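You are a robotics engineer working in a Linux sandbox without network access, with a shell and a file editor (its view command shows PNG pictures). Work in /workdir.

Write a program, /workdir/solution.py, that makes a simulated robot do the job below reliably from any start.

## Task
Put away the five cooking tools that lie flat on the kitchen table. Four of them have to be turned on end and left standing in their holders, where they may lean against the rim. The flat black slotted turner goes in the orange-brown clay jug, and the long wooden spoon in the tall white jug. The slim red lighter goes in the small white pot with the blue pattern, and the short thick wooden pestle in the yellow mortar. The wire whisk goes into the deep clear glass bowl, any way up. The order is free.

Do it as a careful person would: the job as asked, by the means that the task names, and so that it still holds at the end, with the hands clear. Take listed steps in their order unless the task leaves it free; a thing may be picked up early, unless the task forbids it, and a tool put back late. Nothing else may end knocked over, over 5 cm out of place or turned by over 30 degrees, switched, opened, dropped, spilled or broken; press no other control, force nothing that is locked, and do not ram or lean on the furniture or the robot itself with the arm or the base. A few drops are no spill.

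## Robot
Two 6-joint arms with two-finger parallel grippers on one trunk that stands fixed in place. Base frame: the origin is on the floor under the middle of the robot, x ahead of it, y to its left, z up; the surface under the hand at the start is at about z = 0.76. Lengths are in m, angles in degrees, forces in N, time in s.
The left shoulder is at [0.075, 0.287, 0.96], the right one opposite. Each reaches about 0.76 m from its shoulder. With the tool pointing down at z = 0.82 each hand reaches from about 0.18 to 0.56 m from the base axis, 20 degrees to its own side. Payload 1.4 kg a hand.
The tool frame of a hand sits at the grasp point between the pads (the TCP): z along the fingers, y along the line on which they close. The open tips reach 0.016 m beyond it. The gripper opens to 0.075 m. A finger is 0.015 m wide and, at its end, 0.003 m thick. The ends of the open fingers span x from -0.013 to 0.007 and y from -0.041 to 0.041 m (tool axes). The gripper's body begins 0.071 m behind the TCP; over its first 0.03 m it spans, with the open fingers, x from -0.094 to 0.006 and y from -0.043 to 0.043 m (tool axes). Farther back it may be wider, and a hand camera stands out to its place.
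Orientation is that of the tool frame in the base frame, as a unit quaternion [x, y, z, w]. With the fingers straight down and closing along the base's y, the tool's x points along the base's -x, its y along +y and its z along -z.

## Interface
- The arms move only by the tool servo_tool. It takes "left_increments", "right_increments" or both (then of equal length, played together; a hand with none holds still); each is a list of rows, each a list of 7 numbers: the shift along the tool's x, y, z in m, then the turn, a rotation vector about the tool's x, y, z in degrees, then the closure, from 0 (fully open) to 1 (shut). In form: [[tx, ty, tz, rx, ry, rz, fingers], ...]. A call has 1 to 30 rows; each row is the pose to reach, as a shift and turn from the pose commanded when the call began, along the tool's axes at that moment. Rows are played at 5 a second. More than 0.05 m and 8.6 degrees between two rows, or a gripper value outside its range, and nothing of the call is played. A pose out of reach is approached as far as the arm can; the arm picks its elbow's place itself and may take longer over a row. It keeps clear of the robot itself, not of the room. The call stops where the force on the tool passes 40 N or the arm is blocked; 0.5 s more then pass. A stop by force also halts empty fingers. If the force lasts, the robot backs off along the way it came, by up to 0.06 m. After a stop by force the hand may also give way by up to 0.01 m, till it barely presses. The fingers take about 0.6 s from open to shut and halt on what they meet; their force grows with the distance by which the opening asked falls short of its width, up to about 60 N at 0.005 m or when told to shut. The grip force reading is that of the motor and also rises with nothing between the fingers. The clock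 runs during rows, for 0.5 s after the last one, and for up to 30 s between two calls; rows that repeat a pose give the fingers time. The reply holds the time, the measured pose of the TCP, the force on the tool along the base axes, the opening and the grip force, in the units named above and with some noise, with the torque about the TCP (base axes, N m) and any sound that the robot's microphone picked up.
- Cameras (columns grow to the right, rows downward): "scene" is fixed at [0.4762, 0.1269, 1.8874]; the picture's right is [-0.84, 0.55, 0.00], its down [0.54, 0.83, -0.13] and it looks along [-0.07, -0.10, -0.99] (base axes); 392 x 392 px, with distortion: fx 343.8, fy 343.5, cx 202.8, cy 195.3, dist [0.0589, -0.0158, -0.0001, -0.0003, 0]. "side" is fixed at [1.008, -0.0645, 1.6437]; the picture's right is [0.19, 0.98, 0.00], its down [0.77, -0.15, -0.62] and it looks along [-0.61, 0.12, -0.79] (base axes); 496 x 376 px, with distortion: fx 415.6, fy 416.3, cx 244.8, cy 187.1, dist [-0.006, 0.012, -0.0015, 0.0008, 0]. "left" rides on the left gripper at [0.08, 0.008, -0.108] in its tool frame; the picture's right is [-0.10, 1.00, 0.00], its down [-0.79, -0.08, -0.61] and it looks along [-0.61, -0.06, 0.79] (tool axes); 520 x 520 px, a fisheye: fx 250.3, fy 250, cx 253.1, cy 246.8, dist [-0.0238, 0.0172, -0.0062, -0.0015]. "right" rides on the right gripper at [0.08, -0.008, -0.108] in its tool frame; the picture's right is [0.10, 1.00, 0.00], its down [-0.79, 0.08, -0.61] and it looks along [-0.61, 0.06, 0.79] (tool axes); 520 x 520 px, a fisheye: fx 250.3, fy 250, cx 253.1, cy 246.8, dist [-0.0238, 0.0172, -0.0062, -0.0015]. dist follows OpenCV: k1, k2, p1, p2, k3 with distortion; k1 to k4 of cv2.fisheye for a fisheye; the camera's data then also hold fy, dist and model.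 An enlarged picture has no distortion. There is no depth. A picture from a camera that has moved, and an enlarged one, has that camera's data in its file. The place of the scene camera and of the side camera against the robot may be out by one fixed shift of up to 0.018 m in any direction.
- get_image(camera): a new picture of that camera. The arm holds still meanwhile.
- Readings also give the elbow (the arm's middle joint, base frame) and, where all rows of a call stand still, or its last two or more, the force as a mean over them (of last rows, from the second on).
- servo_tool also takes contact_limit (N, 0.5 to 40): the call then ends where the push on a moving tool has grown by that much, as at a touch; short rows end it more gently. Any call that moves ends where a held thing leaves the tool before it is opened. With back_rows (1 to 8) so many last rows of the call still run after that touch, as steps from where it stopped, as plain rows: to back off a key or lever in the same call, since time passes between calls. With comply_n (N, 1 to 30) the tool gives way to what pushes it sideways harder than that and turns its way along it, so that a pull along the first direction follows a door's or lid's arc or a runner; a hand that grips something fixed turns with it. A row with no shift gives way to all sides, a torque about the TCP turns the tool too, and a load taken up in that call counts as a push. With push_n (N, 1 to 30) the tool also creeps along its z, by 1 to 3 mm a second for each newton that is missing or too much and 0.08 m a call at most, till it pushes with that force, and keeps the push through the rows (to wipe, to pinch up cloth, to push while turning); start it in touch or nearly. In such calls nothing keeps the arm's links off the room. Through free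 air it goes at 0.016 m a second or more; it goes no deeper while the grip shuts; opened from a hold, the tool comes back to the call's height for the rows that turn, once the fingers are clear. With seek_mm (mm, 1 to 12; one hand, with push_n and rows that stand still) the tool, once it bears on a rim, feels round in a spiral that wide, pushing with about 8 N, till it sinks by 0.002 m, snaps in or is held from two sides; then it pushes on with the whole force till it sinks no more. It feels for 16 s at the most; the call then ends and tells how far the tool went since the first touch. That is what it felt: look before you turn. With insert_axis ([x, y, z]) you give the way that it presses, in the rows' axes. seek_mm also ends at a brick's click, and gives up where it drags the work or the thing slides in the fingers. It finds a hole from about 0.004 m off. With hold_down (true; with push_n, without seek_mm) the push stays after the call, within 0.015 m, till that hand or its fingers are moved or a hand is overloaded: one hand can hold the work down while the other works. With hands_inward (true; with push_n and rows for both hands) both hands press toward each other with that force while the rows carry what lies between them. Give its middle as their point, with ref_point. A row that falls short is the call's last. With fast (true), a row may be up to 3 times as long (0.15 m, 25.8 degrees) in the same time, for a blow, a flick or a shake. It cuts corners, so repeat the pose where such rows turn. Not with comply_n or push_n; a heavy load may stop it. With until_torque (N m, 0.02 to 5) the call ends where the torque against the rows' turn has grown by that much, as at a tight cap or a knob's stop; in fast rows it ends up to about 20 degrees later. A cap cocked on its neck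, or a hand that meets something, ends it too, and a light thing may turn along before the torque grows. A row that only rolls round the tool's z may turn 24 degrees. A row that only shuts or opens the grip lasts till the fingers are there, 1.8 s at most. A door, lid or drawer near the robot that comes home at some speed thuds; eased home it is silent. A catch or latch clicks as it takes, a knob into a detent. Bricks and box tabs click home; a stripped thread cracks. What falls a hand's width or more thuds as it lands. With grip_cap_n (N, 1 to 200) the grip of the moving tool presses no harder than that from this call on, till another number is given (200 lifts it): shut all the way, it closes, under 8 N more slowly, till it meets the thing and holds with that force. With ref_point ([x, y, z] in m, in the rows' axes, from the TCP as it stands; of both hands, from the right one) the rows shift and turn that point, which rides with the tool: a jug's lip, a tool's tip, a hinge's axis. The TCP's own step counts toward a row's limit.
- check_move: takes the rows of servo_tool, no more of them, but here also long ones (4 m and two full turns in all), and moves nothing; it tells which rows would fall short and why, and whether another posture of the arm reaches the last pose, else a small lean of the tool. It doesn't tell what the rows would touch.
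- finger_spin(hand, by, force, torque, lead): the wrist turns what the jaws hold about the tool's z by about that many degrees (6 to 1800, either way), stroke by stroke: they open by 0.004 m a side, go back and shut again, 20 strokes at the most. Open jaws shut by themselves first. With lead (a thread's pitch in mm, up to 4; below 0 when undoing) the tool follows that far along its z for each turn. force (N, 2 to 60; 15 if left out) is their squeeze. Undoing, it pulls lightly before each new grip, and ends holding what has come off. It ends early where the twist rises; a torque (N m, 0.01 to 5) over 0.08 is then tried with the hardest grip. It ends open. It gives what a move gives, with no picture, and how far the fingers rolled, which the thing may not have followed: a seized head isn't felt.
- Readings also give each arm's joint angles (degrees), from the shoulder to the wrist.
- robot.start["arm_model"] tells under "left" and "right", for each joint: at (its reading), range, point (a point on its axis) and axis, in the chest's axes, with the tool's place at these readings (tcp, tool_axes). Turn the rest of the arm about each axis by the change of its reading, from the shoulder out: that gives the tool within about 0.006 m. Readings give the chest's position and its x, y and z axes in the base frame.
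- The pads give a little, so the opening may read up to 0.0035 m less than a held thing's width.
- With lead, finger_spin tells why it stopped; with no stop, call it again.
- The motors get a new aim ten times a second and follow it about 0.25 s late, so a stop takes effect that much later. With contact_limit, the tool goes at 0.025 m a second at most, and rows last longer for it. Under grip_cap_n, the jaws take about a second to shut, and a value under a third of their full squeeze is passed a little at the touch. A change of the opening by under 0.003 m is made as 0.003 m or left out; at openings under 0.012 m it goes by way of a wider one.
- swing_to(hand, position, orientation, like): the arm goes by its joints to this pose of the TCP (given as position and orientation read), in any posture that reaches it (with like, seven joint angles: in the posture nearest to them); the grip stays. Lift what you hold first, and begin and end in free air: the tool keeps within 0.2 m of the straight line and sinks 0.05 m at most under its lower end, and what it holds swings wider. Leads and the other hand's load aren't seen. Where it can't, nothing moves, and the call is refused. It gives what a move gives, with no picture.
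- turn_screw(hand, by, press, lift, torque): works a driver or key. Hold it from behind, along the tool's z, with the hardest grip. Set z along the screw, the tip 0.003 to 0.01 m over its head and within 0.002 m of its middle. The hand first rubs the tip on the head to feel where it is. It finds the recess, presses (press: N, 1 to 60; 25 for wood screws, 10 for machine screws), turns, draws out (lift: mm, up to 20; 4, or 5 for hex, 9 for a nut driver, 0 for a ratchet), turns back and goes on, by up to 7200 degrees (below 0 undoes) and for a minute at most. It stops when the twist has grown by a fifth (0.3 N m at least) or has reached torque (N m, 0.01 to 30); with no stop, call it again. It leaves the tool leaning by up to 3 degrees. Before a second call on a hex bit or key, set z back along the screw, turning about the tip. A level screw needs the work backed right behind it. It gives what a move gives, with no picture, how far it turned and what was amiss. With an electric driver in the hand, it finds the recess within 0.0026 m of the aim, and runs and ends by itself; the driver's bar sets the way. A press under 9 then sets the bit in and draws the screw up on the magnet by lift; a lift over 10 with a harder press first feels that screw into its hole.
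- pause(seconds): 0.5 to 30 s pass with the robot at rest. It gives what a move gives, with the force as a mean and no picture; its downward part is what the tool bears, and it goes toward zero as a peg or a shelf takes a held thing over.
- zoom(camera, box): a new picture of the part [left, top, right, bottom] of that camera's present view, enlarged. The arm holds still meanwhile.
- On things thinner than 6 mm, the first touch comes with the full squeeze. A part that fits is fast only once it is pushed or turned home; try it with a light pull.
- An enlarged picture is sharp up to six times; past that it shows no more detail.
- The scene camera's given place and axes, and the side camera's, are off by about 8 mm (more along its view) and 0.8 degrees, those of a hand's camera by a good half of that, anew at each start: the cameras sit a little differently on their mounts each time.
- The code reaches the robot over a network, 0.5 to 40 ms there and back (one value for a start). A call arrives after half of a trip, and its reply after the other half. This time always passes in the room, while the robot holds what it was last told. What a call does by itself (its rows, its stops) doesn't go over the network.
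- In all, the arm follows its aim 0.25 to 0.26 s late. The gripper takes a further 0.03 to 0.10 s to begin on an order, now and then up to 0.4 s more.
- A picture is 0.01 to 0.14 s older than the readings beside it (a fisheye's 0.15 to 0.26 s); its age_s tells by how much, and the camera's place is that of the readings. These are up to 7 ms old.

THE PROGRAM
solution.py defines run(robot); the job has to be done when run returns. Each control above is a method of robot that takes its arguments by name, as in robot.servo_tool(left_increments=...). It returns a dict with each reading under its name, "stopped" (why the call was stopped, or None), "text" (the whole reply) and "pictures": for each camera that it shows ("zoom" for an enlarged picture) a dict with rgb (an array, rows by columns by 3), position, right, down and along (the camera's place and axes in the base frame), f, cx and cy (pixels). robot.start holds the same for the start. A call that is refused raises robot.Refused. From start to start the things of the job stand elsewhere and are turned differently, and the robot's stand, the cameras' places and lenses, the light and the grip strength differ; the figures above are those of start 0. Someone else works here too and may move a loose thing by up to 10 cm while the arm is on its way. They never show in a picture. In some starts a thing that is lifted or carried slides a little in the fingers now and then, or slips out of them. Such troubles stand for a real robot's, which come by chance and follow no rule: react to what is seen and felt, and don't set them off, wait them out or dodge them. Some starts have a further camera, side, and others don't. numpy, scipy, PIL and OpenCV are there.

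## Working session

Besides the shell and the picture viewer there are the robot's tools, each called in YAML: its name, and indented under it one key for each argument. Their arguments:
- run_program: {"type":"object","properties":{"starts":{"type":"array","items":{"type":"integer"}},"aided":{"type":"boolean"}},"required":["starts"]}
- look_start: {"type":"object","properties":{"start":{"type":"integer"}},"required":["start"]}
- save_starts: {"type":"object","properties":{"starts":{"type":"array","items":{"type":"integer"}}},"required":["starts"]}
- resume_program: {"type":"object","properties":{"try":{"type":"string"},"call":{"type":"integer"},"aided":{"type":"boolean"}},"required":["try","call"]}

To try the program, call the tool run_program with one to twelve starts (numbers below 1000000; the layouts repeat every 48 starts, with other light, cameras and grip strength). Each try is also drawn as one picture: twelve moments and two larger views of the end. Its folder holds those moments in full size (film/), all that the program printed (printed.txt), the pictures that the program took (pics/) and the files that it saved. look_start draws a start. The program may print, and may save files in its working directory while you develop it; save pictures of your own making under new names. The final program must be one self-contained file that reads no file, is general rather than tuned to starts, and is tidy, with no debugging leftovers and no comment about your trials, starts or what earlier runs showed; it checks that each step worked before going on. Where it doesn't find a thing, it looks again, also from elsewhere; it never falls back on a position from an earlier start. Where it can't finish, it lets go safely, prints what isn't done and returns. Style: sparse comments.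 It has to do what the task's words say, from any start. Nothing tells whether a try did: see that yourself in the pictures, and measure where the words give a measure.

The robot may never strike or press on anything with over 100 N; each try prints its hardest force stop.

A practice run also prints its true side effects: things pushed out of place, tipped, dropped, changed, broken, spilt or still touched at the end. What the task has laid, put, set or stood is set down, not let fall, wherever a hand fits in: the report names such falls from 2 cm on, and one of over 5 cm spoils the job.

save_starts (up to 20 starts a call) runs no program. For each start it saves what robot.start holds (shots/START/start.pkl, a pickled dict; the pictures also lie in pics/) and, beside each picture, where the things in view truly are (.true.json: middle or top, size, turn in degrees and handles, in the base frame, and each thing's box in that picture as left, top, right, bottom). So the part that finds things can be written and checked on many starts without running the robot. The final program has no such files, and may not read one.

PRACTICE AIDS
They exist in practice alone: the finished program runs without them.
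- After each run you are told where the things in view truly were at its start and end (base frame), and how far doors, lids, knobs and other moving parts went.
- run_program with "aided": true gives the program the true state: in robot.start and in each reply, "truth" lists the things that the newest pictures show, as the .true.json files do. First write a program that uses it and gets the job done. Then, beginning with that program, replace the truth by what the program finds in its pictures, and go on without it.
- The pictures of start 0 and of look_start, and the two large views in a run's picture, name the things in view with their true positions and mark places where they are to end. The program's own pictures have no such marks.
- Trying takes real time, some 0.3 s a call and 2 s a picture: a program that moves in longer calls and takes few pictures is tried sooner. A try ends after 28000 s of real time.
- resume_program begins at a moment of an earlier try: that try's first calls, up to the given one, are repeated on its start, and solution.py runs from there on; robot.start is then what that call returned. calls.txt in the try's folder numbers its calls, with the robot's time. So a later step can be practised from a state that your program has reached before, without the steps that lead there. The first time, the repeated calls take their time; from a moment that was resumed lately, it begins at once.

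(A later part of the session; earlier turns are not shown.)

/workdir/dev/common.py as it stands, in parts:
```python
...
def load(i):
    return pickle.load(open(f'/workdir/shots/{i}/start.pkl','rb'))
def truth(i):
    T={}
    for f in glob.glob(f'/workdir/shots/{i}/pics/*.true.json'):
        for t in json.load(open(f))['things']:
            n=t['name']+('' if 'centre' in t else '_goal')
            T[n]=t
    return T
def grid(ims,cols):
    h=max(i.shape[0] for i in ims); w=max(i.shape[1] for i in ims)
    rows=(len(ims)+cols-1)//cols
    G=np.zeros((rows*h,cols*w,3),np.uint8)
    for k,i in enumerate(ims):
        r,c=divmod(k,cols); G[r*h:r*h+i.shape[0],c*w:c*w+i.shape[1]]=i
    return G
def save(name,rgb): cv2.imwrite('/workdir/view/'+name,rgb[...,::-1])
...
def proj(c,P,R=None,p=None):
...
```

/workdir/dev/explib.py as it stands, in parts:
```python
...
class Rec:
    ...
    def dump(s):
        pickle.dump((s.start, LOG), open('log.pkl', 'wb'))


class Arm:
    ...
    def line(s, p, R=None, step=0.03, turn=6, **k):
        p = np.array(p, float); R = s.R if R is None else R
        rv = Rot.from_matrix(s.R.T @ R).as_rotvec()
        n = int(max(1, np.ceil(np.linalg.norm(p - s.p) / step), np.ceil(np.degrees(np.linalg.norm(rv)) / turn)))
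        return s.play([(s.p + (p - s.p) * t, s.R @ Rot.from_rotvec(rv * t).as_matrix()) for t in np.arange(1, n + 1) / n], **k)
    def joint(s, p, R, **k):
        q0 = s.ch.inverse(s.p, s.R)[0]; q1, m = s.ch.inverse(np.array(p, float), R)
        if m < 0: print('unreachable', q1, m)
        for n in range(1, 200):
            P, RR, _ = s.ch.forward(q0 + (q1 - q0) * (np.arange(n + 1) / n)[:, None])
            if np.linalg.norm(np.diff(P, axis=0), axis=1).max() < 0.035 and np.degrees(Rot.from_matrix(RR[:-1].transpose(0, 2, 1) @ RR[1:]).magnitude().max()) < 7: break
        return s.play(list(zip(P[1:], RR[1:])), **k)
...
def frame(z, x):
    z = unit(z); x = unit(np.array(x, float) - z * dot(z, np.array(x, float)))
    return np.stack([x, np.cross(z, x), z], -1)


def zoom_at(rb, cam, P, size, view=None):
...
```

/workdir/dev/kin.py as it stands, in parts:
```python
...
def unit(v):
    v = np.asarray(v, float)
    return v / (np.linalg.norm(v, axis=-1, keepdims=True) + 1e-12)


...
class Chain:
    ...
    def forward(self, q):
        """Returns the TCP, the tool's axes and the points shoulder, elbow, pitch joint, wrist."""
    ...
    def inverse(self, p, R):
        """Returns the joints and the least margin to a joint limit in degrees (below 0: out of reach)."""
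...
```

run_program:
  starts: [0]
  aided: true

```text
start 0: the program ran to its end; ended at 21 s after 39 calls; force stops 0; side effects: none; picture: runs/004_start0/film.png
truly, at the start (base frame, m): pestle middle [0.366, -0.302, 0.783], turned -84.0 degrees; mortar top [0.68, -0.262, 0.774], turned 76.0 degrees; turner middle [0.3, 0.203, 0.77], turned 94.0 degrees; clay jug top [0.597, 0.117, 0.765], turned 176.0 degrees; wooden spoon middle [0.353, -0.18, 0.77], turned -91.0 degrees; milk jug top [0.592, -0.045, 0.765], turned -90.0 degrees; lighter middle [0.495, 0.017, 0.766], turned 0.0 degrees; lighter pot top [0.45, -0.149, 0.765], turned -119.0 degrees; whisk middle [0.438, 0.283, 0.787], turned 94.0 degrees; glass bowl middle [0.588, 0.332, 0.796], turned -178.0 degrees; blue and white pot middle [0.45, -0.149, 0.808], turned -119.0 degrees; clay jug middle [0.596, 0.101, 0.843], turned 176.0 degrees; milk jug middle [0.592, -0.058, 0.835], turned -90.0 degrees
truly, at the end (base frame, m): pestle middle [0.366, -0.302, 0.783], turned -84.0 degrees; mortar top [0.68, -0.262, 0.774], turned 76.0 degrees; turner middle [0.3, 0.203, 0.77], turned 94.0 degrees; clay jug top [0.597, 0.117, 0.765], turned 176.0 degrees; wooden spoon middle [0.353, -0.18, 0.77], turned -91.0 degrees; milk jug top [0.592, -0.045, 0.765], turned -90.0 degrees; lighter middle [0.495, 0.017, 0.766], turned 0.0 degrees; lighter pot top [0.45, -0.149, 0.765], turned -119.0 degrees; whisk middle [0.438, 0.283, 0.787], turned 94.0 degrees; glass bowl middle [0.588, 0.332, 0.796], turned -178.0 degrees; clay jug middle [0.596, 0.101, 0.843], turned 176.0 degrees; blue and white pot middle [0.45, -0.149, 0.808], turned -119.0 degrees; milk jug middle [0.592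, -0.058, 0.835], turned -90.0 degrees; water glass middle [0.59, -0.4, 0.808], turned -90.0 degrees
77], 'size': [0.299, 0.048, 0.016], 'yaw': -91.0, 'tilt': 10, 'foot_top_z': [0.754, 0.786], 'handles': [[0.354, -0.121, 0.77]]}, {'name': 'milk jug', 'top': [0.592, -0.045, 0.765], 'size': [0.056, 0.056], 'yaw': -90.0}, {'name': 'lighter', 'centre': [0.495, 0.017, 0.766], 'size': [0.022, 0.012, 0.132], 'yaw': 0.0, 'tilt': 90, 'foot_top_z': [0.76, 0.772]}, {'name': 'lighter pot', 'top': [0.45, -0.149, 0.765], 'size': [0.05, 0.05], 'yaw': -119.0}, {'name': 'whisk', 'centre': [0.438, 0.283, 0.787], 'size': [0.289, 0.056, 0.053], 'yaw': 94.0, 'tilt': 0, 'foot_top_z': [0.76, 0.813], 'handles': [[0.445, 0.203, 0.774]]}, {'name': 'glass bowl', 'centre': [0.588, 0.332, 0.796], 'size': [0.184, 0.184, 0.072], 'yaw': -178.0, 'tilt': 0, 'foot_top_z': [0.76, 0.832]}, {'name': 'mug', 'centre': [0.57, -0.542, 0.806], 'size': [0.11, 0.08, 0.092], 'yaw': -130.0, 'tilt': 0, 'foot_top_z': [0.76, 0.852]}, {'name': 'water glass', 'centre': [0.59, -0.4, 0.808], 'size': [0.076, 0.072, 0.095], 'yaw': -90.0, 'tilt': 0, 'foot_top_z': [0.76, 0.855]}], 'pictures': {'zoom': {'position': array([ 1.008 , -0.0645,  1.6437]), 'right': array([0.1888, 0.982 , 0.    ]), 'down': array([ 0.7718, -0.1484, -0.6183]), 'along': array([-0.6072,  0.1167, -0.7859]), 'f': 1615.0, 'cx': 379.1, 'cy': -136.4, 'age_s': 0.088, 'rgb': (375, 496, 3)}}}
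 left cmd [0.5 0.1 1.1] err mm [-1.   0.8  1.8] rot [ 0.1318 -0.261   0.6829] dq [ 0.1007 -0.6193  0.3027  0.2166  0.737  -0.3   ] F [-1.6, 0.9, 2.1] open 0.075 t 10.9
 right cmd [ 0.3  -0.2   1.05] err mm [-2.2  1.5  1.7] rot [-0.0652  0.3052 -0.3767] dq [ 0.7846 -0.2328 -0.3191  0.4235  0.8442  0.8292] F [0.6, -1.5, 1.6] open 0.075 t 14.0
 left cmd [0.5 0.1 1.1] err mm [-2.6 -1.4 -1.2] rot [0.3125 0.0866 0.0584] dq [ 0.2273 -0.5322  0.5314  0.6008  0.2635 -0.5   ] F [-7.3, -0.8, -0.4] open 0.075 t 17.3
 left cmd [0.5 0.1 1.1] err mm [-2.6 -1.1  0.4] rot [ 0.1429 -0.2126  0.1148] dq [ 0.2273 -0.5322  0.5314  0.1008  0.2635 -0.2   ] F [-3.6, -0.4, 1.3] open 0.0 t 18.5
 left cmd [0.5 0.1 1.1] err mm [-2.5 -1.1  0.4] rot [ 0.1429 -0.2126  0.1148] dq [ 0.2273 -0.5322  0.5314  0.1008  0.2635 -0.2   ] F [-2.2, -0.1, 0.9] open 0.0 t 19.2
 left cmd [0.5 0.1 1.1] err mm [-2.5 -1.   0.4] rot [ 0.1429 -0.2126  0.1148] dq [ 0.2273 -0.5322  0.5314  0.1008  0.2635 -0.2   ] F [-2.7, -0.2, 0.6] open 0.0 t 20.0
 left cmd [0.5 0.1 1.1] err mm [-2.5 -1.   0.4] rot [ 0.1429 -0.2126  0.1148] dq [ 0.1273 -0.5322  0.5314  0.1008  0.2635 -0.2   ] F [-2.4, -0.5, 0.1] open 0.0 t 20.7
```

```bash
cd /workdir; ls runs/004_start0 runs/004_start0/pics | head -30; head -c 2500 runs/004_start0/printed.txt; cd dev; python3 -c "
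from common import *
st,LOG=pickle.load(open('../runs/004_start0/log.pkl','rb'))
ims=[o['pictures']['zoom']['rgb'] for n,t,k,o in LOG if n=='zoom' and k['camera']=='side' and t!='gripper']
print([t for n,t,k,o in LOG if n=='zoom' and k['camera']=='side'])
save('g.png',grid(ims,4))
ims=[o['pictures']['zoom']['rgb'] for n,t,k,o in LOG if n=='zoom' and k['camera']=='scene' and t!='gripper']
save('g2.png',grid(ims,4))
"
```

```text
runs/004_start0:
calls.txt
film
film.png
log.pkl
pics
printed.txt
solution.py

runs/004_start0/pics:
000_left.json
000_left.png
000_right.json
000_right.png
000_scene.json
000_scene.png
000_side.json
000_side.png
004_zoom.json
004_zoom.png
005_zoom.json
005_zoom.png
006_zoom.json
006_zoom.png
007_zoom.json
007_zoom.png
008_zoom.json
008_zoom.png
009_zoom.json
009_zoom.png
 left cmd [0.25 0.5  1.05] err mm [ 3.9  2.6 -0.9] rot [-0.3063  0.5594  0.1663] dq [ 0.3462  1.5142 -1.2395  0.2783  0.2945  0.4043] F [2.3, 3.4, 0.8] open 0.075 t 3.5
time_s: 3.5
left_position: [0.2539, 0.5026, 1.0491]
left_orientation: [-0.263, 0.95, 0.053, 0.158]
left_ft_force: [2.3, 3.4, 0.8]
left_wrist_torque: [-0.02, -0.02, -0.01]
left_opening: 0.075
left_finger_force: 0.0
left_joint angles: [-46.4, -4.3, 0.0, 92.6, 72.9, 85.9, -14.8]
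left_elbow: [0.06, 0.2999, 1.2228]
right_position: [0.2559, -0.0973, 1.0224]
right_orientation: [-0.002, 1.0, -0.002, 0.002]
right_ft_force: [-0.7, -0.9, -0.7]
right_wrist_torque: [0.04, -0.01, -0.01]
right_opening: 0.075
right_finger_force: 0.1
right_joint angles: [40.4, 9.9, 0.0, 84.1, 86.0, 90.3, 40.2]
right_elbow: [0.1101, -0.258, 1.22]
left joints allow a turn about the tool's z of: [110.0, -140.0]
chest position: [0.0001, -0.0, 0.9601]
chest axes: [[1.0, 0.0001, 0.0], [-0.0001, 1.0, 0.0], [0.0, 0.0, 1.0]]
{'stopped': None, 'time_s': 3.5, 'left_position': [0.2539, 0.5026, 1.0491], 'left_orientation': [-0.263, 0.95, 0.053, 0.158], 'left_ft_force': [2.3, 3.4, 0.8], 'left_wrist_torque': [-0.02, -0.02, -0.01], 'left_opening': 0.075, 'left_finger_force': 0.0, 'left_joint angles': [-46.4, -4.3, 0.0, 92.6, 72.9, 85.9, -14.8], 'left_elbow': [0.06, 0.2999, 1.2228], 'right_position': [0.2559, -0.0973, 1.0224], 'right_orientation': [-0.002, 1.0, -0.002, 0.002], 'right_ft_force': [-0.7, -0.9, -0.7], 'right_wrist_torque': [0.04, -0.01, -0.01], 'right_opening': 0.075, 'right_finger_force': 0.1, 'right_joint angles': [40.4, 9.9, 0.0, 84.1, 86.0, 90.3, 40.2], 'right_elbow': [0.1101, -0.258, 1.22], "left joints allow a turn about the tool's z of": [110.0, -140.0], 'chest position': [0.0001, -0.0, 0.9601], 'chest axes': [[1.0, 0.0001, 0.0], [-0.0001, 1.0, 0.0], [0.0, 0.0, 1.0]], 'pictures': []}
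 right cmd [ 0.25 -0.5   1.05] err mm [-0.8  0.8 -0.3] rot [ 0.3063  0.5594 -0.1663] dq [ 0.1445  0.3175 -0.2389  0.4745  0.2939  0.3027] F [3.0, -1.8, 2.4] open 0.075 t 6.6
3.89 times; it has an f, cx and cy of its own
{'stopped': None, '3.89 times; it has an f, cx and cy of its own': '', 'truth': [{'name': 'pestle', 'centre': [0.366, -0.302, 0.783], 'size': [0.038, 0.038, 0.17], 'yaw': -84.0, 'tilt': 87, 'foot_top_z': [0.753, 0.812]}, {'name': 'mortar', 'top': [0.68, -0.262, 0.774], 'size': [0.05, 0.05], 'yaw': 76.0}, {'name': 'turner', 'centre': [0.3, 0.203, 0.77], 'size': [0.327, 0.077, 0.019], 'yaw': 94.0, 'tilt': 0, 'foot_top_z': [0.76['pestle', 'mortar', 'turner', 'wooden spoon', 'lighter', 'whisk', 'glass bowl', 'blue and white pot', 'clay jug', 'milk jug', 'gripper', 'gripper', 'gripper']
```

View /workdir/view/g.png

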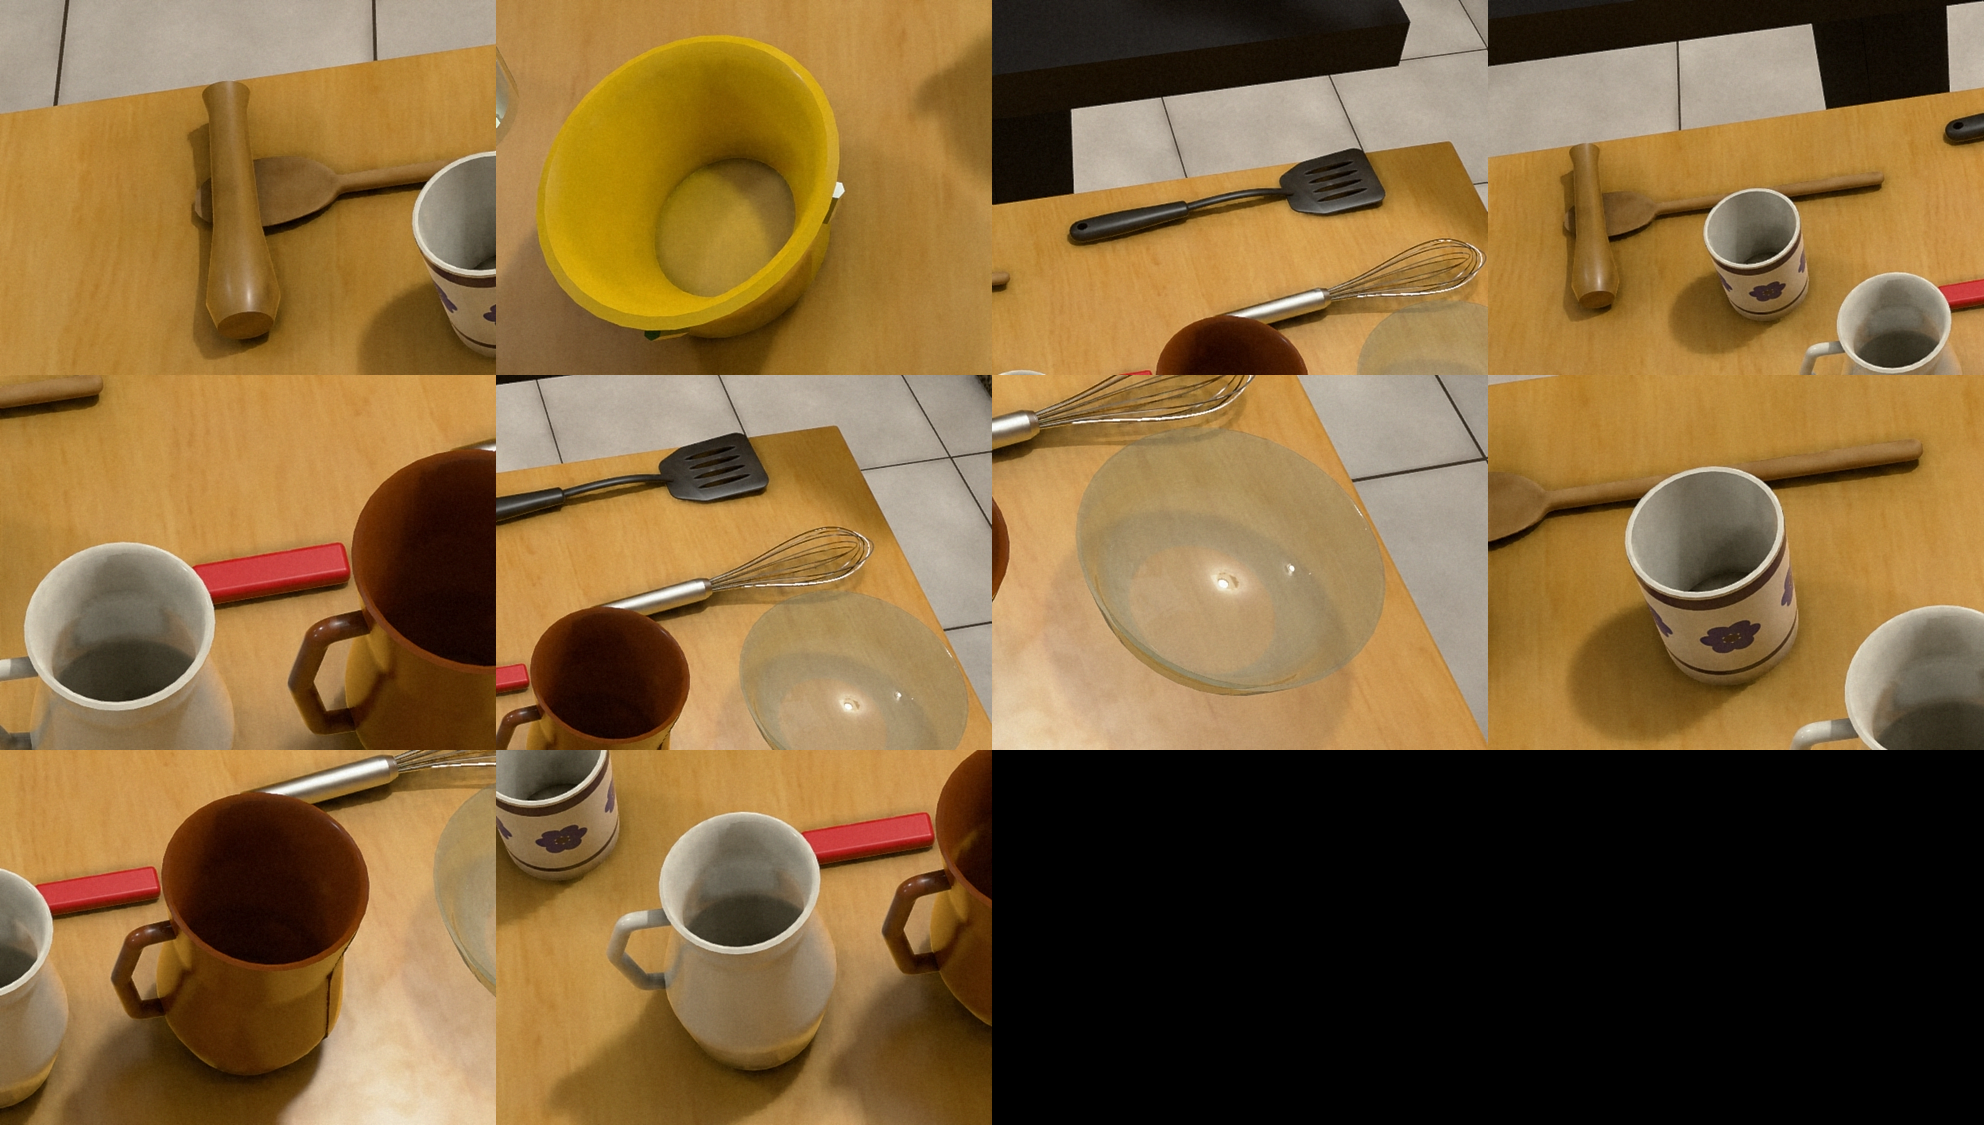

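View /workdir/view/g2.png

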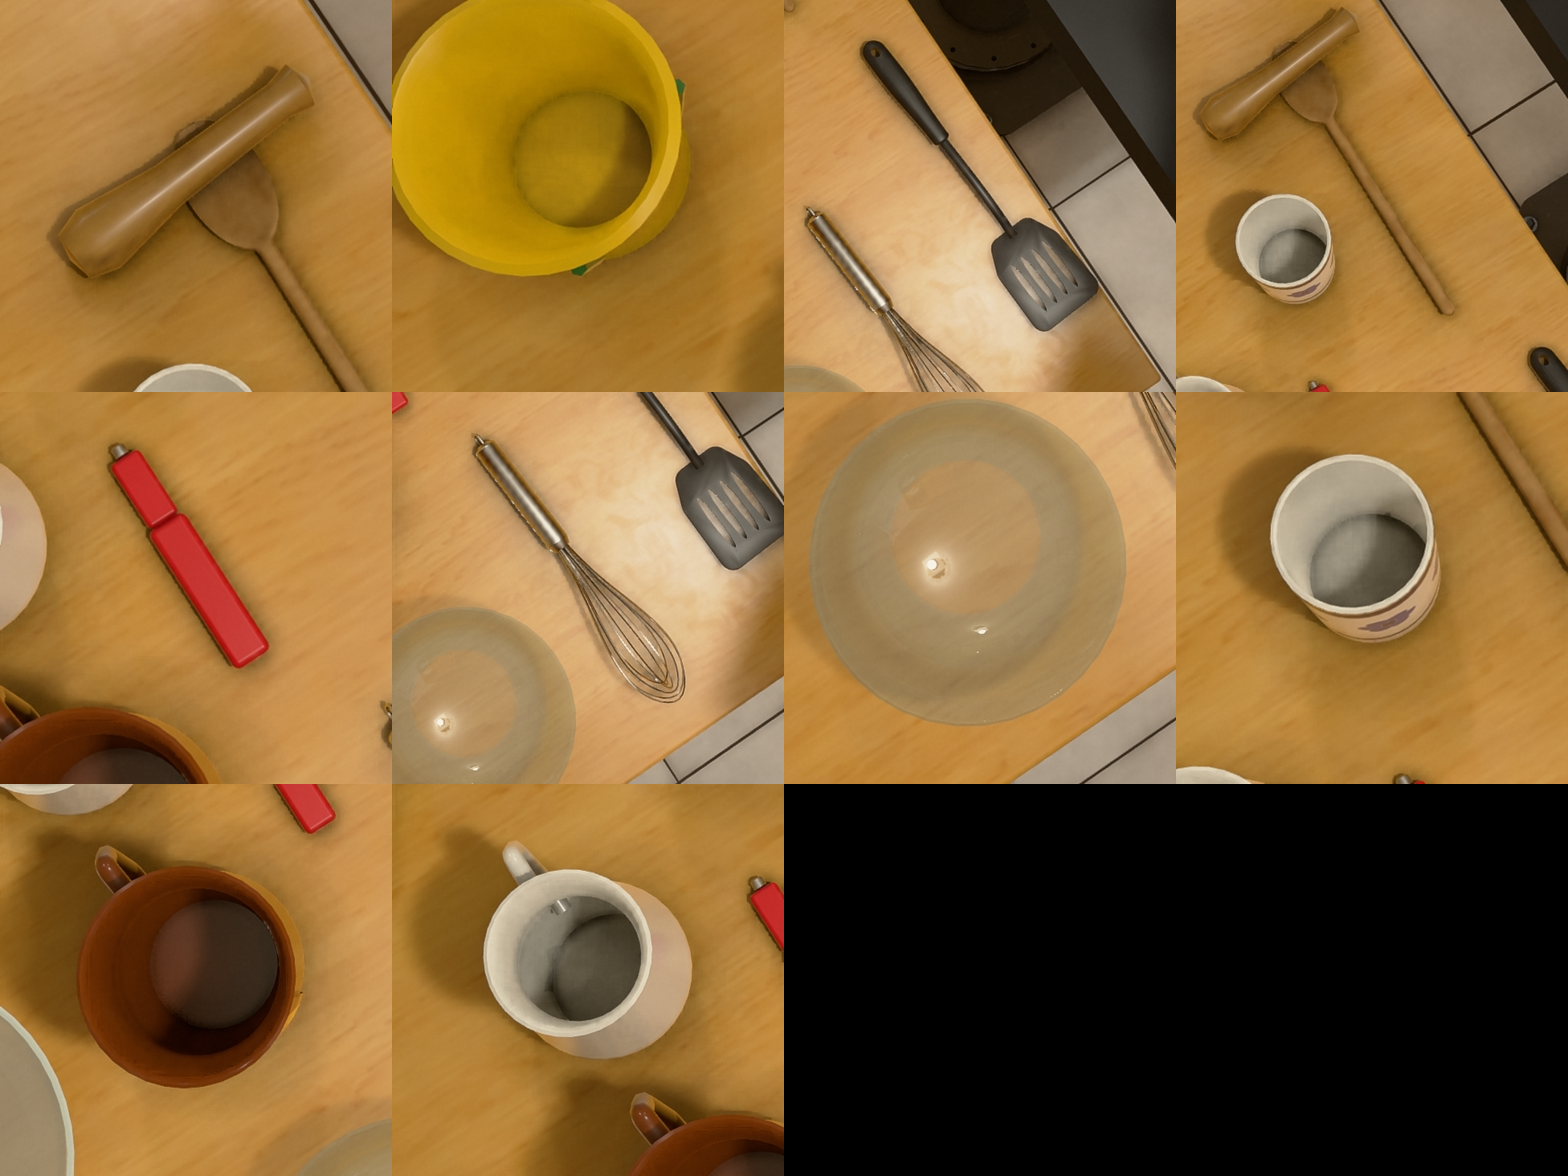

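```bash
cd /workdir/dev; python3 -c "
from common import *
st,LOG=pickle.load(open('../runs/004_start0/log.pkl','rb'))
ims=[list(o['pictures'].values())[0]['rgb'] for n,t,k,o in LOG if n in('zoom','get_image') and t=='gripper']
ims=[(255*(i/255)**0.6).astype(np.uint8) for i in ims]
save('g.png',grid([ims[i] for i in (0,1,2,3,4,5,6,9)],4))
"; cat ../runs/004_start0/calls.txt | cut -c1-200 | tail -8
```

```text
32 17.4 s zoom
33 18.5 s servo_tool
34 18.5 s zoom
35 18.5 s zoom
36 18.5 s get_image
37 19.2 s servo_tool
38 20.0 s servo_tool
39 20.7 s servo_tool
```

View /workdir/view/g.png

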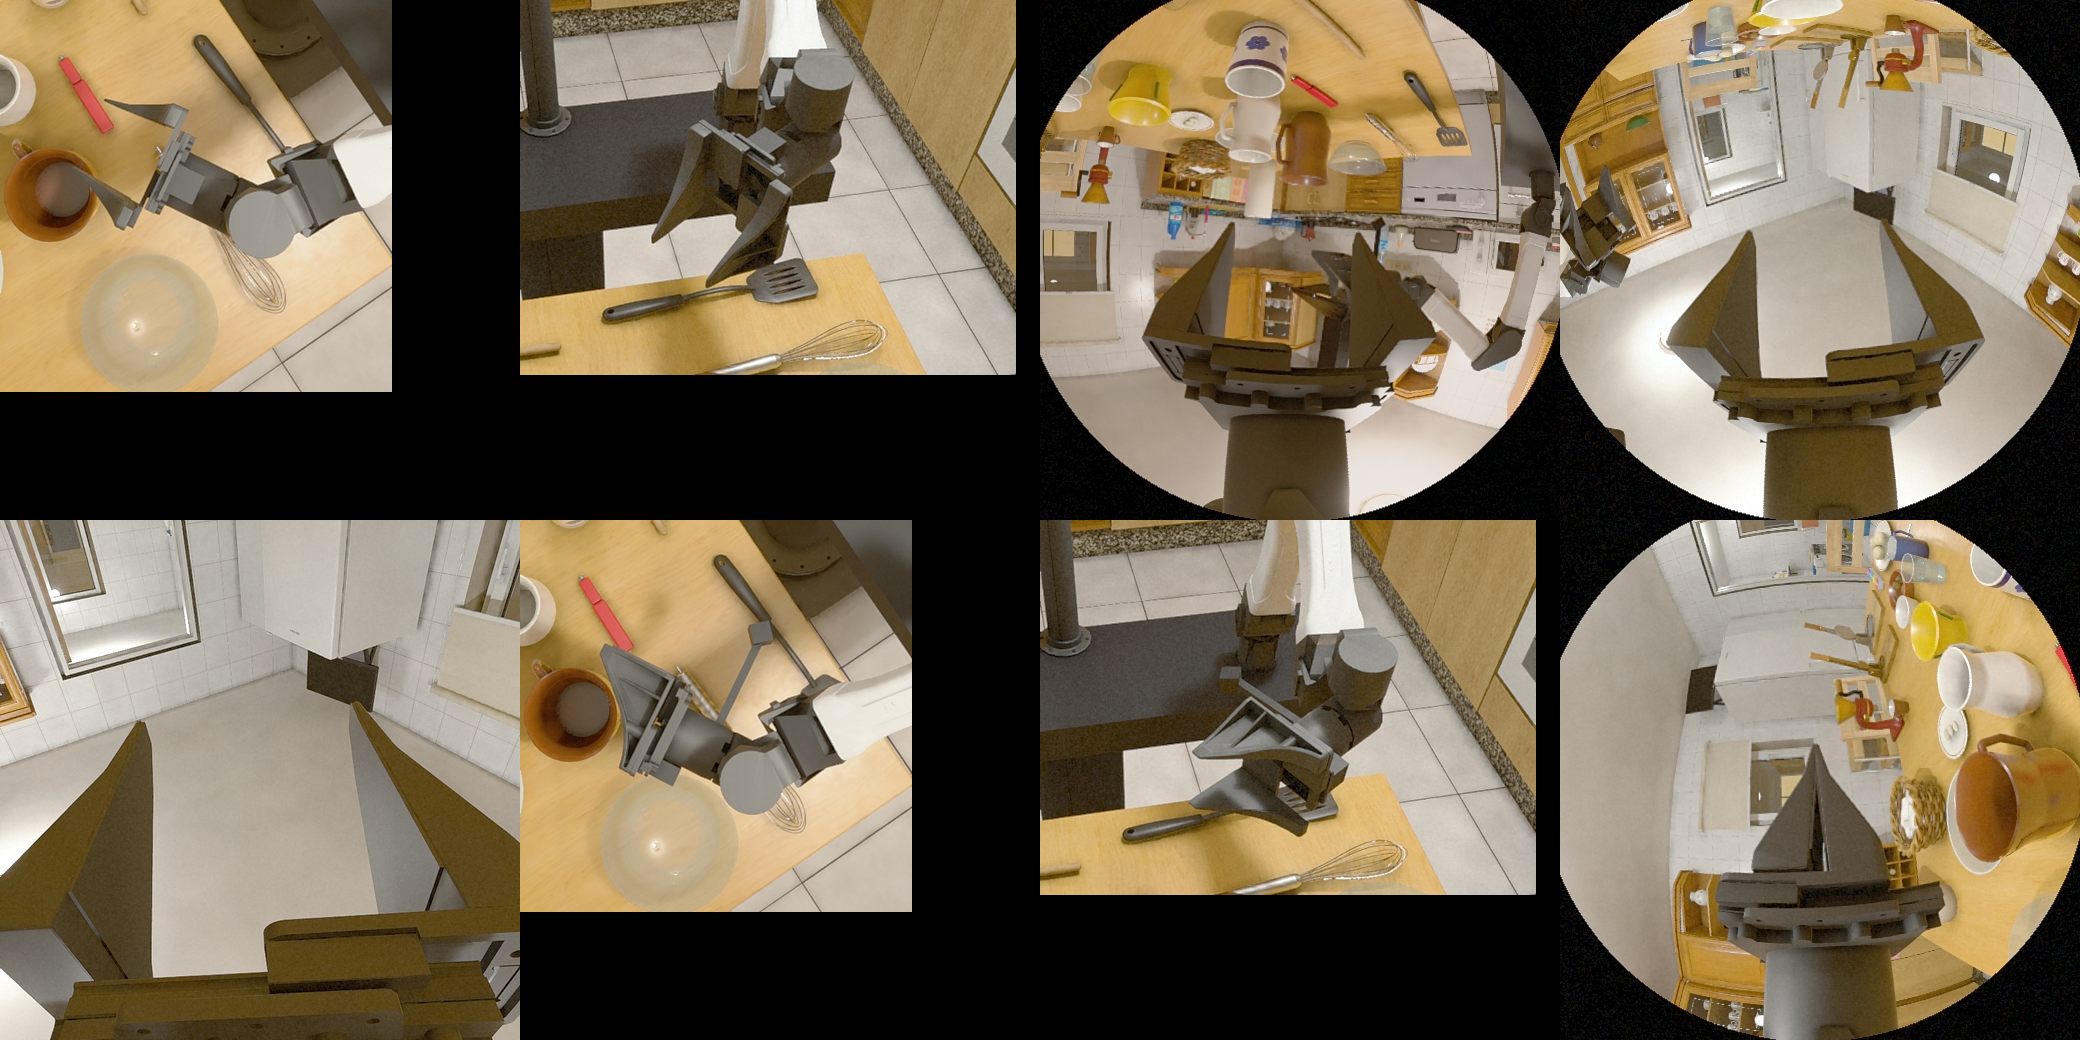

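```bash
cd /workdir/dev; python3 -c "
from common import *
for i in range(60):
    T=truth(i)
    for n in ['mortar','mug','water glass']:
        if n in T: print(i,T[n], T['mortar_goal'])
" | cut -c1-330 | head -5
cat > e2.py <<'E'

def park(a):
    s = a.ch.side
    p, R, _ = a.ch.forward([-75, 0, 85, 65, 90, 0])
    a.joint(p, R)


def tiles(rb, cam='scene'):
    for x in (0.39, 0.71):
        for y in (-0.34, 0.02, 0.38):
            zoom_at(rb, cam, [x, y, 0.78], 0.5)


def run(robot):
    rb = Rec(robot)
    L, Rr = Arm(rb, 'left'), Arm(rb, 'right')
    park(L); park(Rr)
    rb.tag = 'tile'
    rb.get_image(camera='scene')
    tiles(rb)
    rb.tag = 'calib'
    rng = np.random.default_rng(int(abs(L.ch.crook) * 1e7) % 100000)
    for a in (L, Rr):
        n = 0
        while n < 12:
            p = np.array([rng.uniform(0.28, 0.55), a.ch.side * rng.uniform(-0.05, 0.4), rng.uniform(1.0, 1.08)])
            z = unit([rng.uniform(0, 1.6), rng.uniform(-0.8, 0.8), -1])
            an = rng.uniform(0, 6.28)
            R = frame(z, [np.cos(an), np.sin(an), 0])
            q, m = a.ch.inverse(p, R)
            if m < 5: continue
            cam = p + R @ [0.08, 0, -0.108]
            v = (np.array([[0.47, -0.13, 0.85], [0.65, 0.1, 0.92], [0.65, -0.08, 0.91], [0.65, -0.25, 0.84], [0.65, 0.33, 0.83], [0.35, 0.2, 0.76], [0.52, 0.02, 0.76]]) - cam) @ R
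            v = unit(v)
            if ((v @ [-0.61, 0, 0.79] > 0.6) & (v[:, 0] > -0.7)).sum() < 5: continue
            P = a.ch.forward(a.q() + (q - a.q()) * np.linspace(0, 1, 20)[:, None])[0]
            if P[:, 2].min() < 0.97: continue
            a.joint(p, R); a.line(p)
            rb.get_image(camera=a.h)
            n += 1
        q = a.q(); q[1:] = [0, 85, 65, 90, 0]
        a.joint(*a.ch.forward(q)[:2])
        park(a)
    rb.dump()
E
cat kin.py explib.py e2.py > ../solution.py
```

```text
2 {'name': 'mug', 'centre': [0.57, -0.592, 0.806], 'size': [0.11, 0.08, 0.092], 'yaw': -130.0, 'tilt': 0, 'foot_top_z': [0.76, 0.852], 'box': [8, 282, 51, 332]} {'name': 'mortar', 'top': [0.605, -0.304, 0.774], 'size': [0.05, 0.05], 'yaw': 143.0}
2 {'name': 'water glass', 'centre': [0.59, -0.45, 0.808], 'size': [0.076, 0.072, 0.095], 'yaw': -90.0, 'tilt': 0, 'foot_top_z': [0.76, 0.855], 'box': [36, 288, 79, 339]} {'name': 'mortar', 'top': [0.605, -0.304, 0.774], 'size': [0.05, 0.05], 'yaw': 143.0}
3 {'name': 'mug', 'centre': [0.62, -0.542, 0.806], 'size': [0.11, 0.08, 0.092], 'yaw': -130.0, 'tilt': 0, 'foot_top_z': [0.76, 0.852], 'box': [21, 285, 61, 331]} {'name': 'mortar', 'top': [0.68, -0.254, 0.774], 'size': [0.05, 0.05], 'yaw': -12.0}
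3 {'name': 'water glass', 'centre': [0.64, -0.4, 0.808], 'size': [0.076, 0.072, 0.095], 'yaw': -90.0, 'tilt': 0, 'foot_top_z': [0.76, 0.855], 'box': [47, 293, 87, 339]} {'name': 'mortar', 'top': [0.68, -0.254, 0.774], 'size': [0.05, 0.05], 'yaw': -12.0}
4 {'name': 'mortar', 'centre': [0.6, -0.253, 0.804], 'size': [0.136, 0.136, 0.088], 'yaw': 15.0, 'tilt': 0, 'foot_top_z': [0.76, 0.848], 'box': [81, 271, 130, 316]} {'name': 'mortar', 'top': [0.6, -0.253, 0.774], 'size': [0.05, 0.05], 'yaw': 15.0}
```

run_program:
  starts: [0,3,4,5]

```text
start 0: the program ran to its end; ended at 109 s after 85 calls; force stops 0; side effects: none; picture: runs/005_start0/film.png
truly, at the start (base frame, m): pestle middle [0.366, -0.302, 0.783], turned -84.0 degrees; mortar top [0.68, -0.262, 0.774], turned 76.0 degrees; turner middle [0.3, 0.203, 0.77], turned 94.0 degrees; clay jug top [0.597, 0.117, 0.765], turned 176.0 degrees; wooden spoon middle [0.353, -0.18, 0.77], turned -91.0 degrees; milk jug top [0.592, -0.045, 0.765], turned -90.0 degrees; lighter middle [0.495, 0.017, 0.766], turned 0.0 degrees; lighter pot top [0.45, -0.149, 0.765], turned -119.0 degrees; whisk middle [0.438, 0.283, 0.787], turned 94.0 degrees; glass bowl middle [0.588, 0.332, 0.796], turned -178.0 degrees; blue and white pot middle [0.45, -0.149, 0.808], turned -119.0 degrees; clay jug middle [0.596, 0.101, 0.843], turned 176.0 degrees; milk jug middle [0.592, -0.058, 0.835], turned -90.0 degrees
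truly, at the end (base frame, m): pestle middle [0.366, -0.302, 0.783], turned -84.0 degrees; mortar top [0.68, -0.262, 0.774], turned 76.0 degrees; turner middle [0.3, 0.203, 0.77], turned 94.0 degrees; clay jug top [0.597, 0.117, 0.765], turned 176.0 degrees; wooden spoon middle [0.353, -0.18, 0.77], turned -91.0 degrees; milk jug top [0.592, -0.045, 0.765], turned -90.0 degrees; lighter middle [0.495, 0.017, 0.766], turned 0.0 degrees; lighter pot top [0.45, -0.149, 0.765], turned -119.0 degrees; whisk middle [0.438, 0.283, 0.787], turned 94.0 degrees; glass bowl middle [0.588, 0.332, 0.796], turned -178.0 degrees

start 3: the program ran to its end; ended at 124 s after 85 calls; force stops 0; side effects: none; picture: runs/005_start3/film.png
truly, at the start (base frame, m): pestle middle [0.526, -0.179, 0.783], turned 12.0 degrees; mortar top [0.68, -0.254, 0.774], turned -12.0 degrees; turner middle [0.359, 0.173, 0.77], turned 90.0 degrees; clay jug top [0.648, 0.186, 0.765], turned 85.0 degrees; wooden spoon middle [0.407, -0.207, 0.77], turned 6.0 degrees; milk jug top [0.667, -0.055, 0.765], turned -134.0 degrees; lighter middle [0.545, 0.017, 0.766], turned 0.0 degrees; lighter pot top [0.465, -0.028, 0.765], turned 71.0 degrees; whisk middle [0.469, 0.266, 0.787], turned -94.0 degrees; glass bowl middle [0.678, 0.394, 0.796], turned -88.0 degrees; blue and white pot middle [0.465, -0.028, 0.808], turned 71.0 degrees; clay jug middle [0.632, 0.187, 0.843], turned 85.0 degrees; mug middle [0.62, -0.542, 0.806], turned -130.0 degrees; water glass middle [0.64, -0.4, 0.808], turned -90.0 degrees
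truly, at the end (base frame, m): pestle middle [0.526, -0.179, 0.783], turned 12.0 degrees; mortar top [0.68, -0.254, 0.774], turned -12.0 degrees; turner middle [0.359, 0.173, 0.77], turned 90.0 degrees; clay jug top [0.648, 0.186, 0.765], turned 85.0 degrees; wooden spoon middle [0.407, -0.207, 0.77], turned 6.0 degrees; milk jug top [0.667, -0.055, 0.765], turned -134.0 degrees; lighter middle [0.545, 0.017, 0.766], turned 0.0 degrees; lighter pot top [0.465, -0.028, 0.765], turned 71.0 degrees; whisk middle [0.469, 0.266, 0.787], turned -94.0 degrees; glass bowl middle [0.678, 0.394, 0.796], turned -88.0 degrees

start 4: the program ran to its end; ended at 136 s after 86 calls; force stops 0; side effects: none; picture: runs/005_start4/film.png
truly, at the start (base frame, m): pestle middle [0.367, -0.302, 0.783], turned -85.0 degrees; mortar top [0.6, -0.253, 0.774], turned 15.0 degrees; turner middle [0.33, 0.18, 0.77], turned -90.0 degrees; clay jug top [0.63, 0.102, 0.765], turned 174.0 degrees; wooden spoon middle [0.352, -0.18, 0.77], turned -91.0 degrees; milk jug top [0.663, -0.085, 0.765], turned -170.0 degrees; lighter middle [0.495, 0.017, 0.766], turned 0.0 degrees; lighter pot top [0.448, -0.138, 0.765], turned 19.0 degrees; whisk middle [0.432, 0.349, 0.786], turned -90.0 degrees; glass bowl middle [0.583, 0.322, 0.796], turned -3.0 degrees; blue and white pot middle [0.448, -0.138, 0.808], turned 19.0 degrees; clay jug middle [0.628, 0.086, 0.843], turned 174.0 degrees; mortar middle [0.6, -0.253, 0.804], turned 15.0 degrees
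truly, at the end (base frame, m): pestle middle [0.367, -0.302, 0.783], turned -85.0 degrees; mortar top [0.6, -0.253, 0.774], turned 15.0 degrees; turner middle [0.33, 0.18, 0.77], turned -90.0 degrees; clay jug top [0.63, 0.102, 0.765], turned 174.0 degrees; wooden spoon middle [0.352, -0.18, 0.77], turned -91.0 degrees; milk jug top [0.663, -0.085, 0.765], turned -170.0 degrees; lighter middle [0.495, 0.017, 0.766], turned 0.0 degrees; lighter pot top [0.448, -0.138, 0.765], turned 19.0 degrees; whisk middle [0.432, 0.349, 0.786], turned -90.0 degrees; glass bowl middle [0.583, 0.322, 0.796], turned -3.0 degrees

start 5: the program ran to its end; ended at 119 s after 86 calls; force stops 0; side effects: none; picture: runs/005_start5/film.png
truly, at the start (base frame, m): pestle middle [0.416, -0.302, 0.783], turned -84.0 degrees; mortar top [0.622, -0.254, 0.774], turned 103.0 degrees; turner middle [0.35, 0.282, 0.77], turned -80.0 degrees; clay jug top [0.651, 0.117, 0.765], turned 170.0 degrees; wooden spoon middle [0.403, -0.18, 0.77], turned -91.0 degrees; lighter middle [0.545, 0.017, 0.766], turned 0.0 degrees; lighter pot top [0.511, -0.112, 0.765], turned -95.0 degrees; whisk middle [0.458, 0.206, 0.787], turned 90.0 degrees; glass bowl middle [0.669, 0.355, 0.796], turned -160.0 degrees; blue and white pot middle [0.511, -0.112, 0.808], turned -95.0 degrees; mug middle [0.62, -0.542, 0.806], turned -130.0 degrees; clay jug middle [0.648, 0.101, 0.843], turned 170.0 degrees; water glass middle [0.64, -0.4, 0.808], turned -90.0 degrees
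truly, at the end (base frame, m): pestle middle [0.416, -0.302, 0.783], turned -84.0 degrees; mortar top [0.622, -0.254, 0.774], turned 103.0 degrees; turner middle [0.35, 0.282, 0.77], turned -80.0 degrees; wooden spoon middle [0.403, -0.18, 0.77], turned -91.0 degrees; lighter middle [0.545, 0.017, 0.766], turned 0.0 degrees; lighter pot top [0.511, -0.112, 0.765], turned -95.0 degrees; whisk middle [0.458, 0.206, 0.787], turned 90.0 degrees; glass bowl middle [0.669, 0.355, 0.796], turned -160.0 degrees
```

```bash
cd /workdir/dev; cat >> common.py <<'E'
def runlog(name):
    return pickle.load(open(f'/workdir/runs/{name}/log.pkl','rb'))
def pic(o): return list(o['pictures'].values())[0]
def ortho(cams,z,x0,x1,y0,y1,res):
    X,Y=np.meshgrid(np.arange(x0,x1,res),np.arange(y0,y1,res),indexing='ij')
    P=np.stack([X,Y,0*X+z],-1); acc=0; W=1e-6
    for c in cams:
        uv=proj(c,P).astype(np.float32); h,w=c['rgb'].shape[:2]
        wt=np.clip(np.minimum(np.minimum(uv[...,0],w-1-uv[...,0]),np.minimum(uv[...,1],h-1-uv[...,1])),0,30)[...,None]
        acc=acc+wt*cv2.remap(c['rgb'],uv[...,0],uv[...,1],cv2.INTER_LINEAR); W=W+wt
    return (acc/W).astype(np.uint8)
E
python3 -c "
from common import *
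ims=[]
for i in [0,3,4,5]:
    st,LOG=runlog(f'005_start{i}')
    cams=[pic(o) for n,t,k,o in LOG if n=='zoom']
    ims.append(ortho(cams,0.77,0.18,0.92,-0.58,0.6,0.0015))
save('g.png',grid(ims,2))
"
```

```text
(no output)
```

View /workdir/view/g.png

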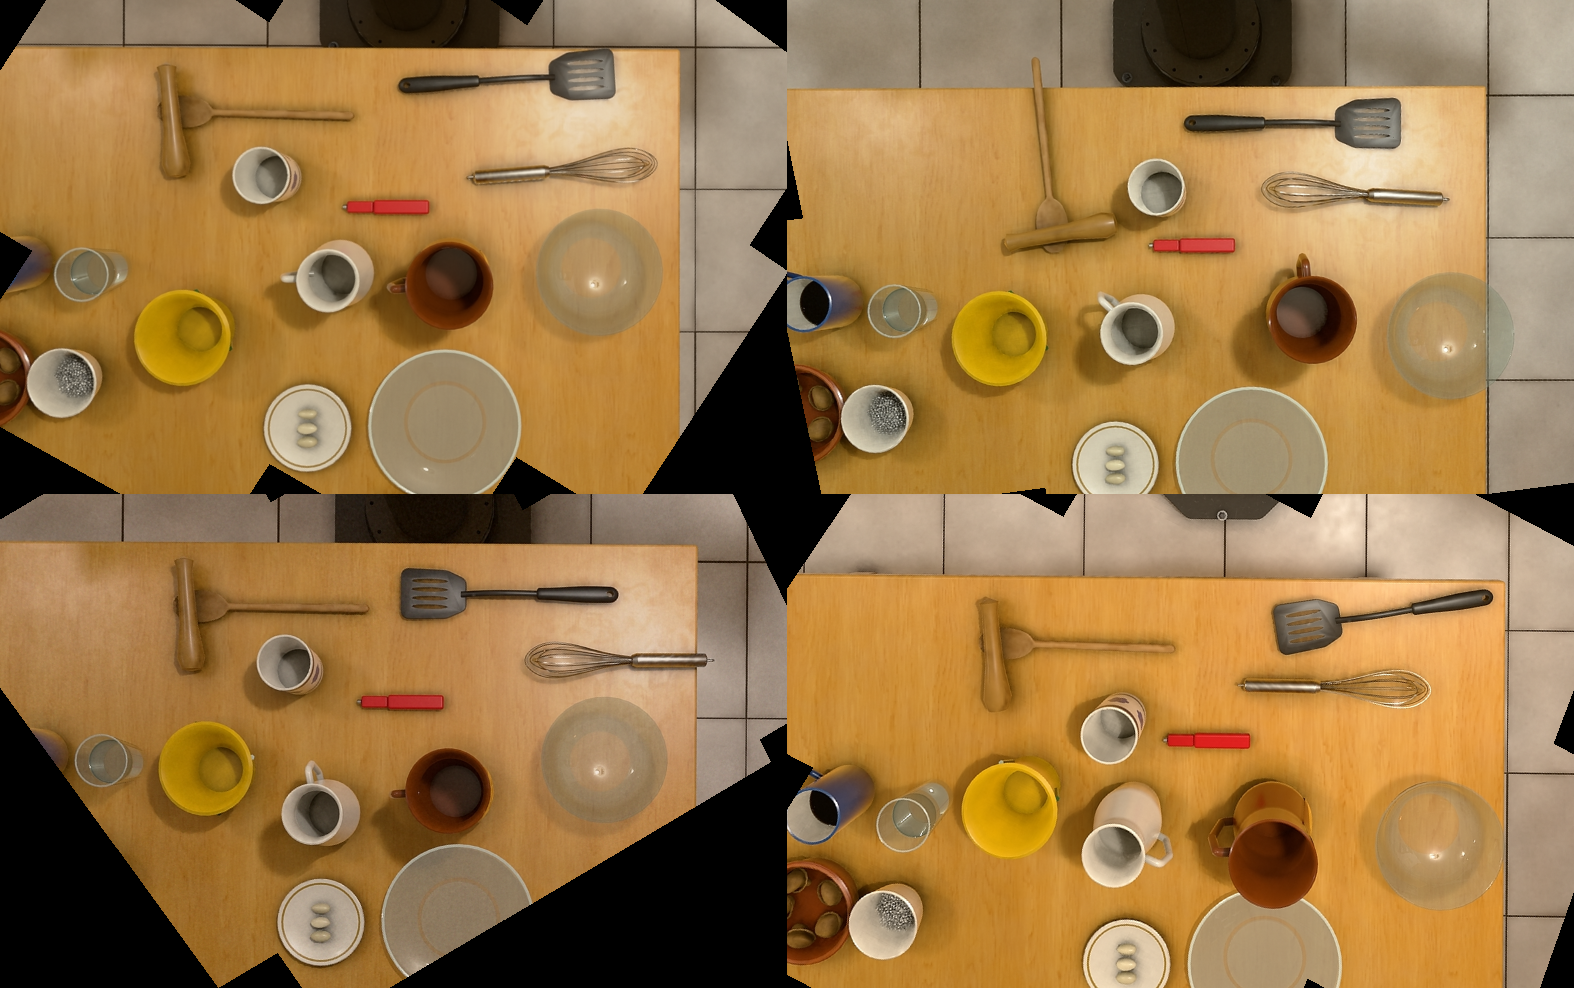

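```bash
cd /workdir/dev; python3 -c "
from common import *
st,LOG=runlog('004_start0')
Z={t:pic(o) for n,t,k,o in LOG if n=='zoom' and k['camera']=='scene'}
T=truth(0)
ims=[]
for n,ang,z in [('turner',94,0.77),('wooden spoon',-91,0.77),('whisk',94,0.78),('pestle',6,0.783),('lighter',-90,0.77)]:
    c=np.array(T[n]['centre']); a=np.radians(ang); u=np.array([np.cos(a),np.sin(a),0]); v=np.array([np.sin(a),-np.cos(a),0])
    res=0.00025
    V,U=np.meshgrid(np.arange(-0.045,0.045,res),np.arange(-0.19,0.19,res),indexing='ij')
    P=np.r_[c[:2],z]+U[...,None]*u+V[...,None]*v
    uv=proj(Z[n],P).astype(np.float32)
    im=cv2.remap(Z[n]['rgb'],uv[...,0],uv[...,1],cv2.INTER_CUBIC)
    if n in('pestle','lighter'): im=im[:,380:1140].copy()
    ims.append(im)
ims=ims[:3]+[np.hstack(ims[3:])]
G=np.vstack(ims)
for x in range(0,G.shape[1],40):
    for y in range(20,G.shape[0],40): cv2.circle(G,(x,y),1,(0,0,255),-1)
save('g.png',G)
"
```

```text
(no output)
```

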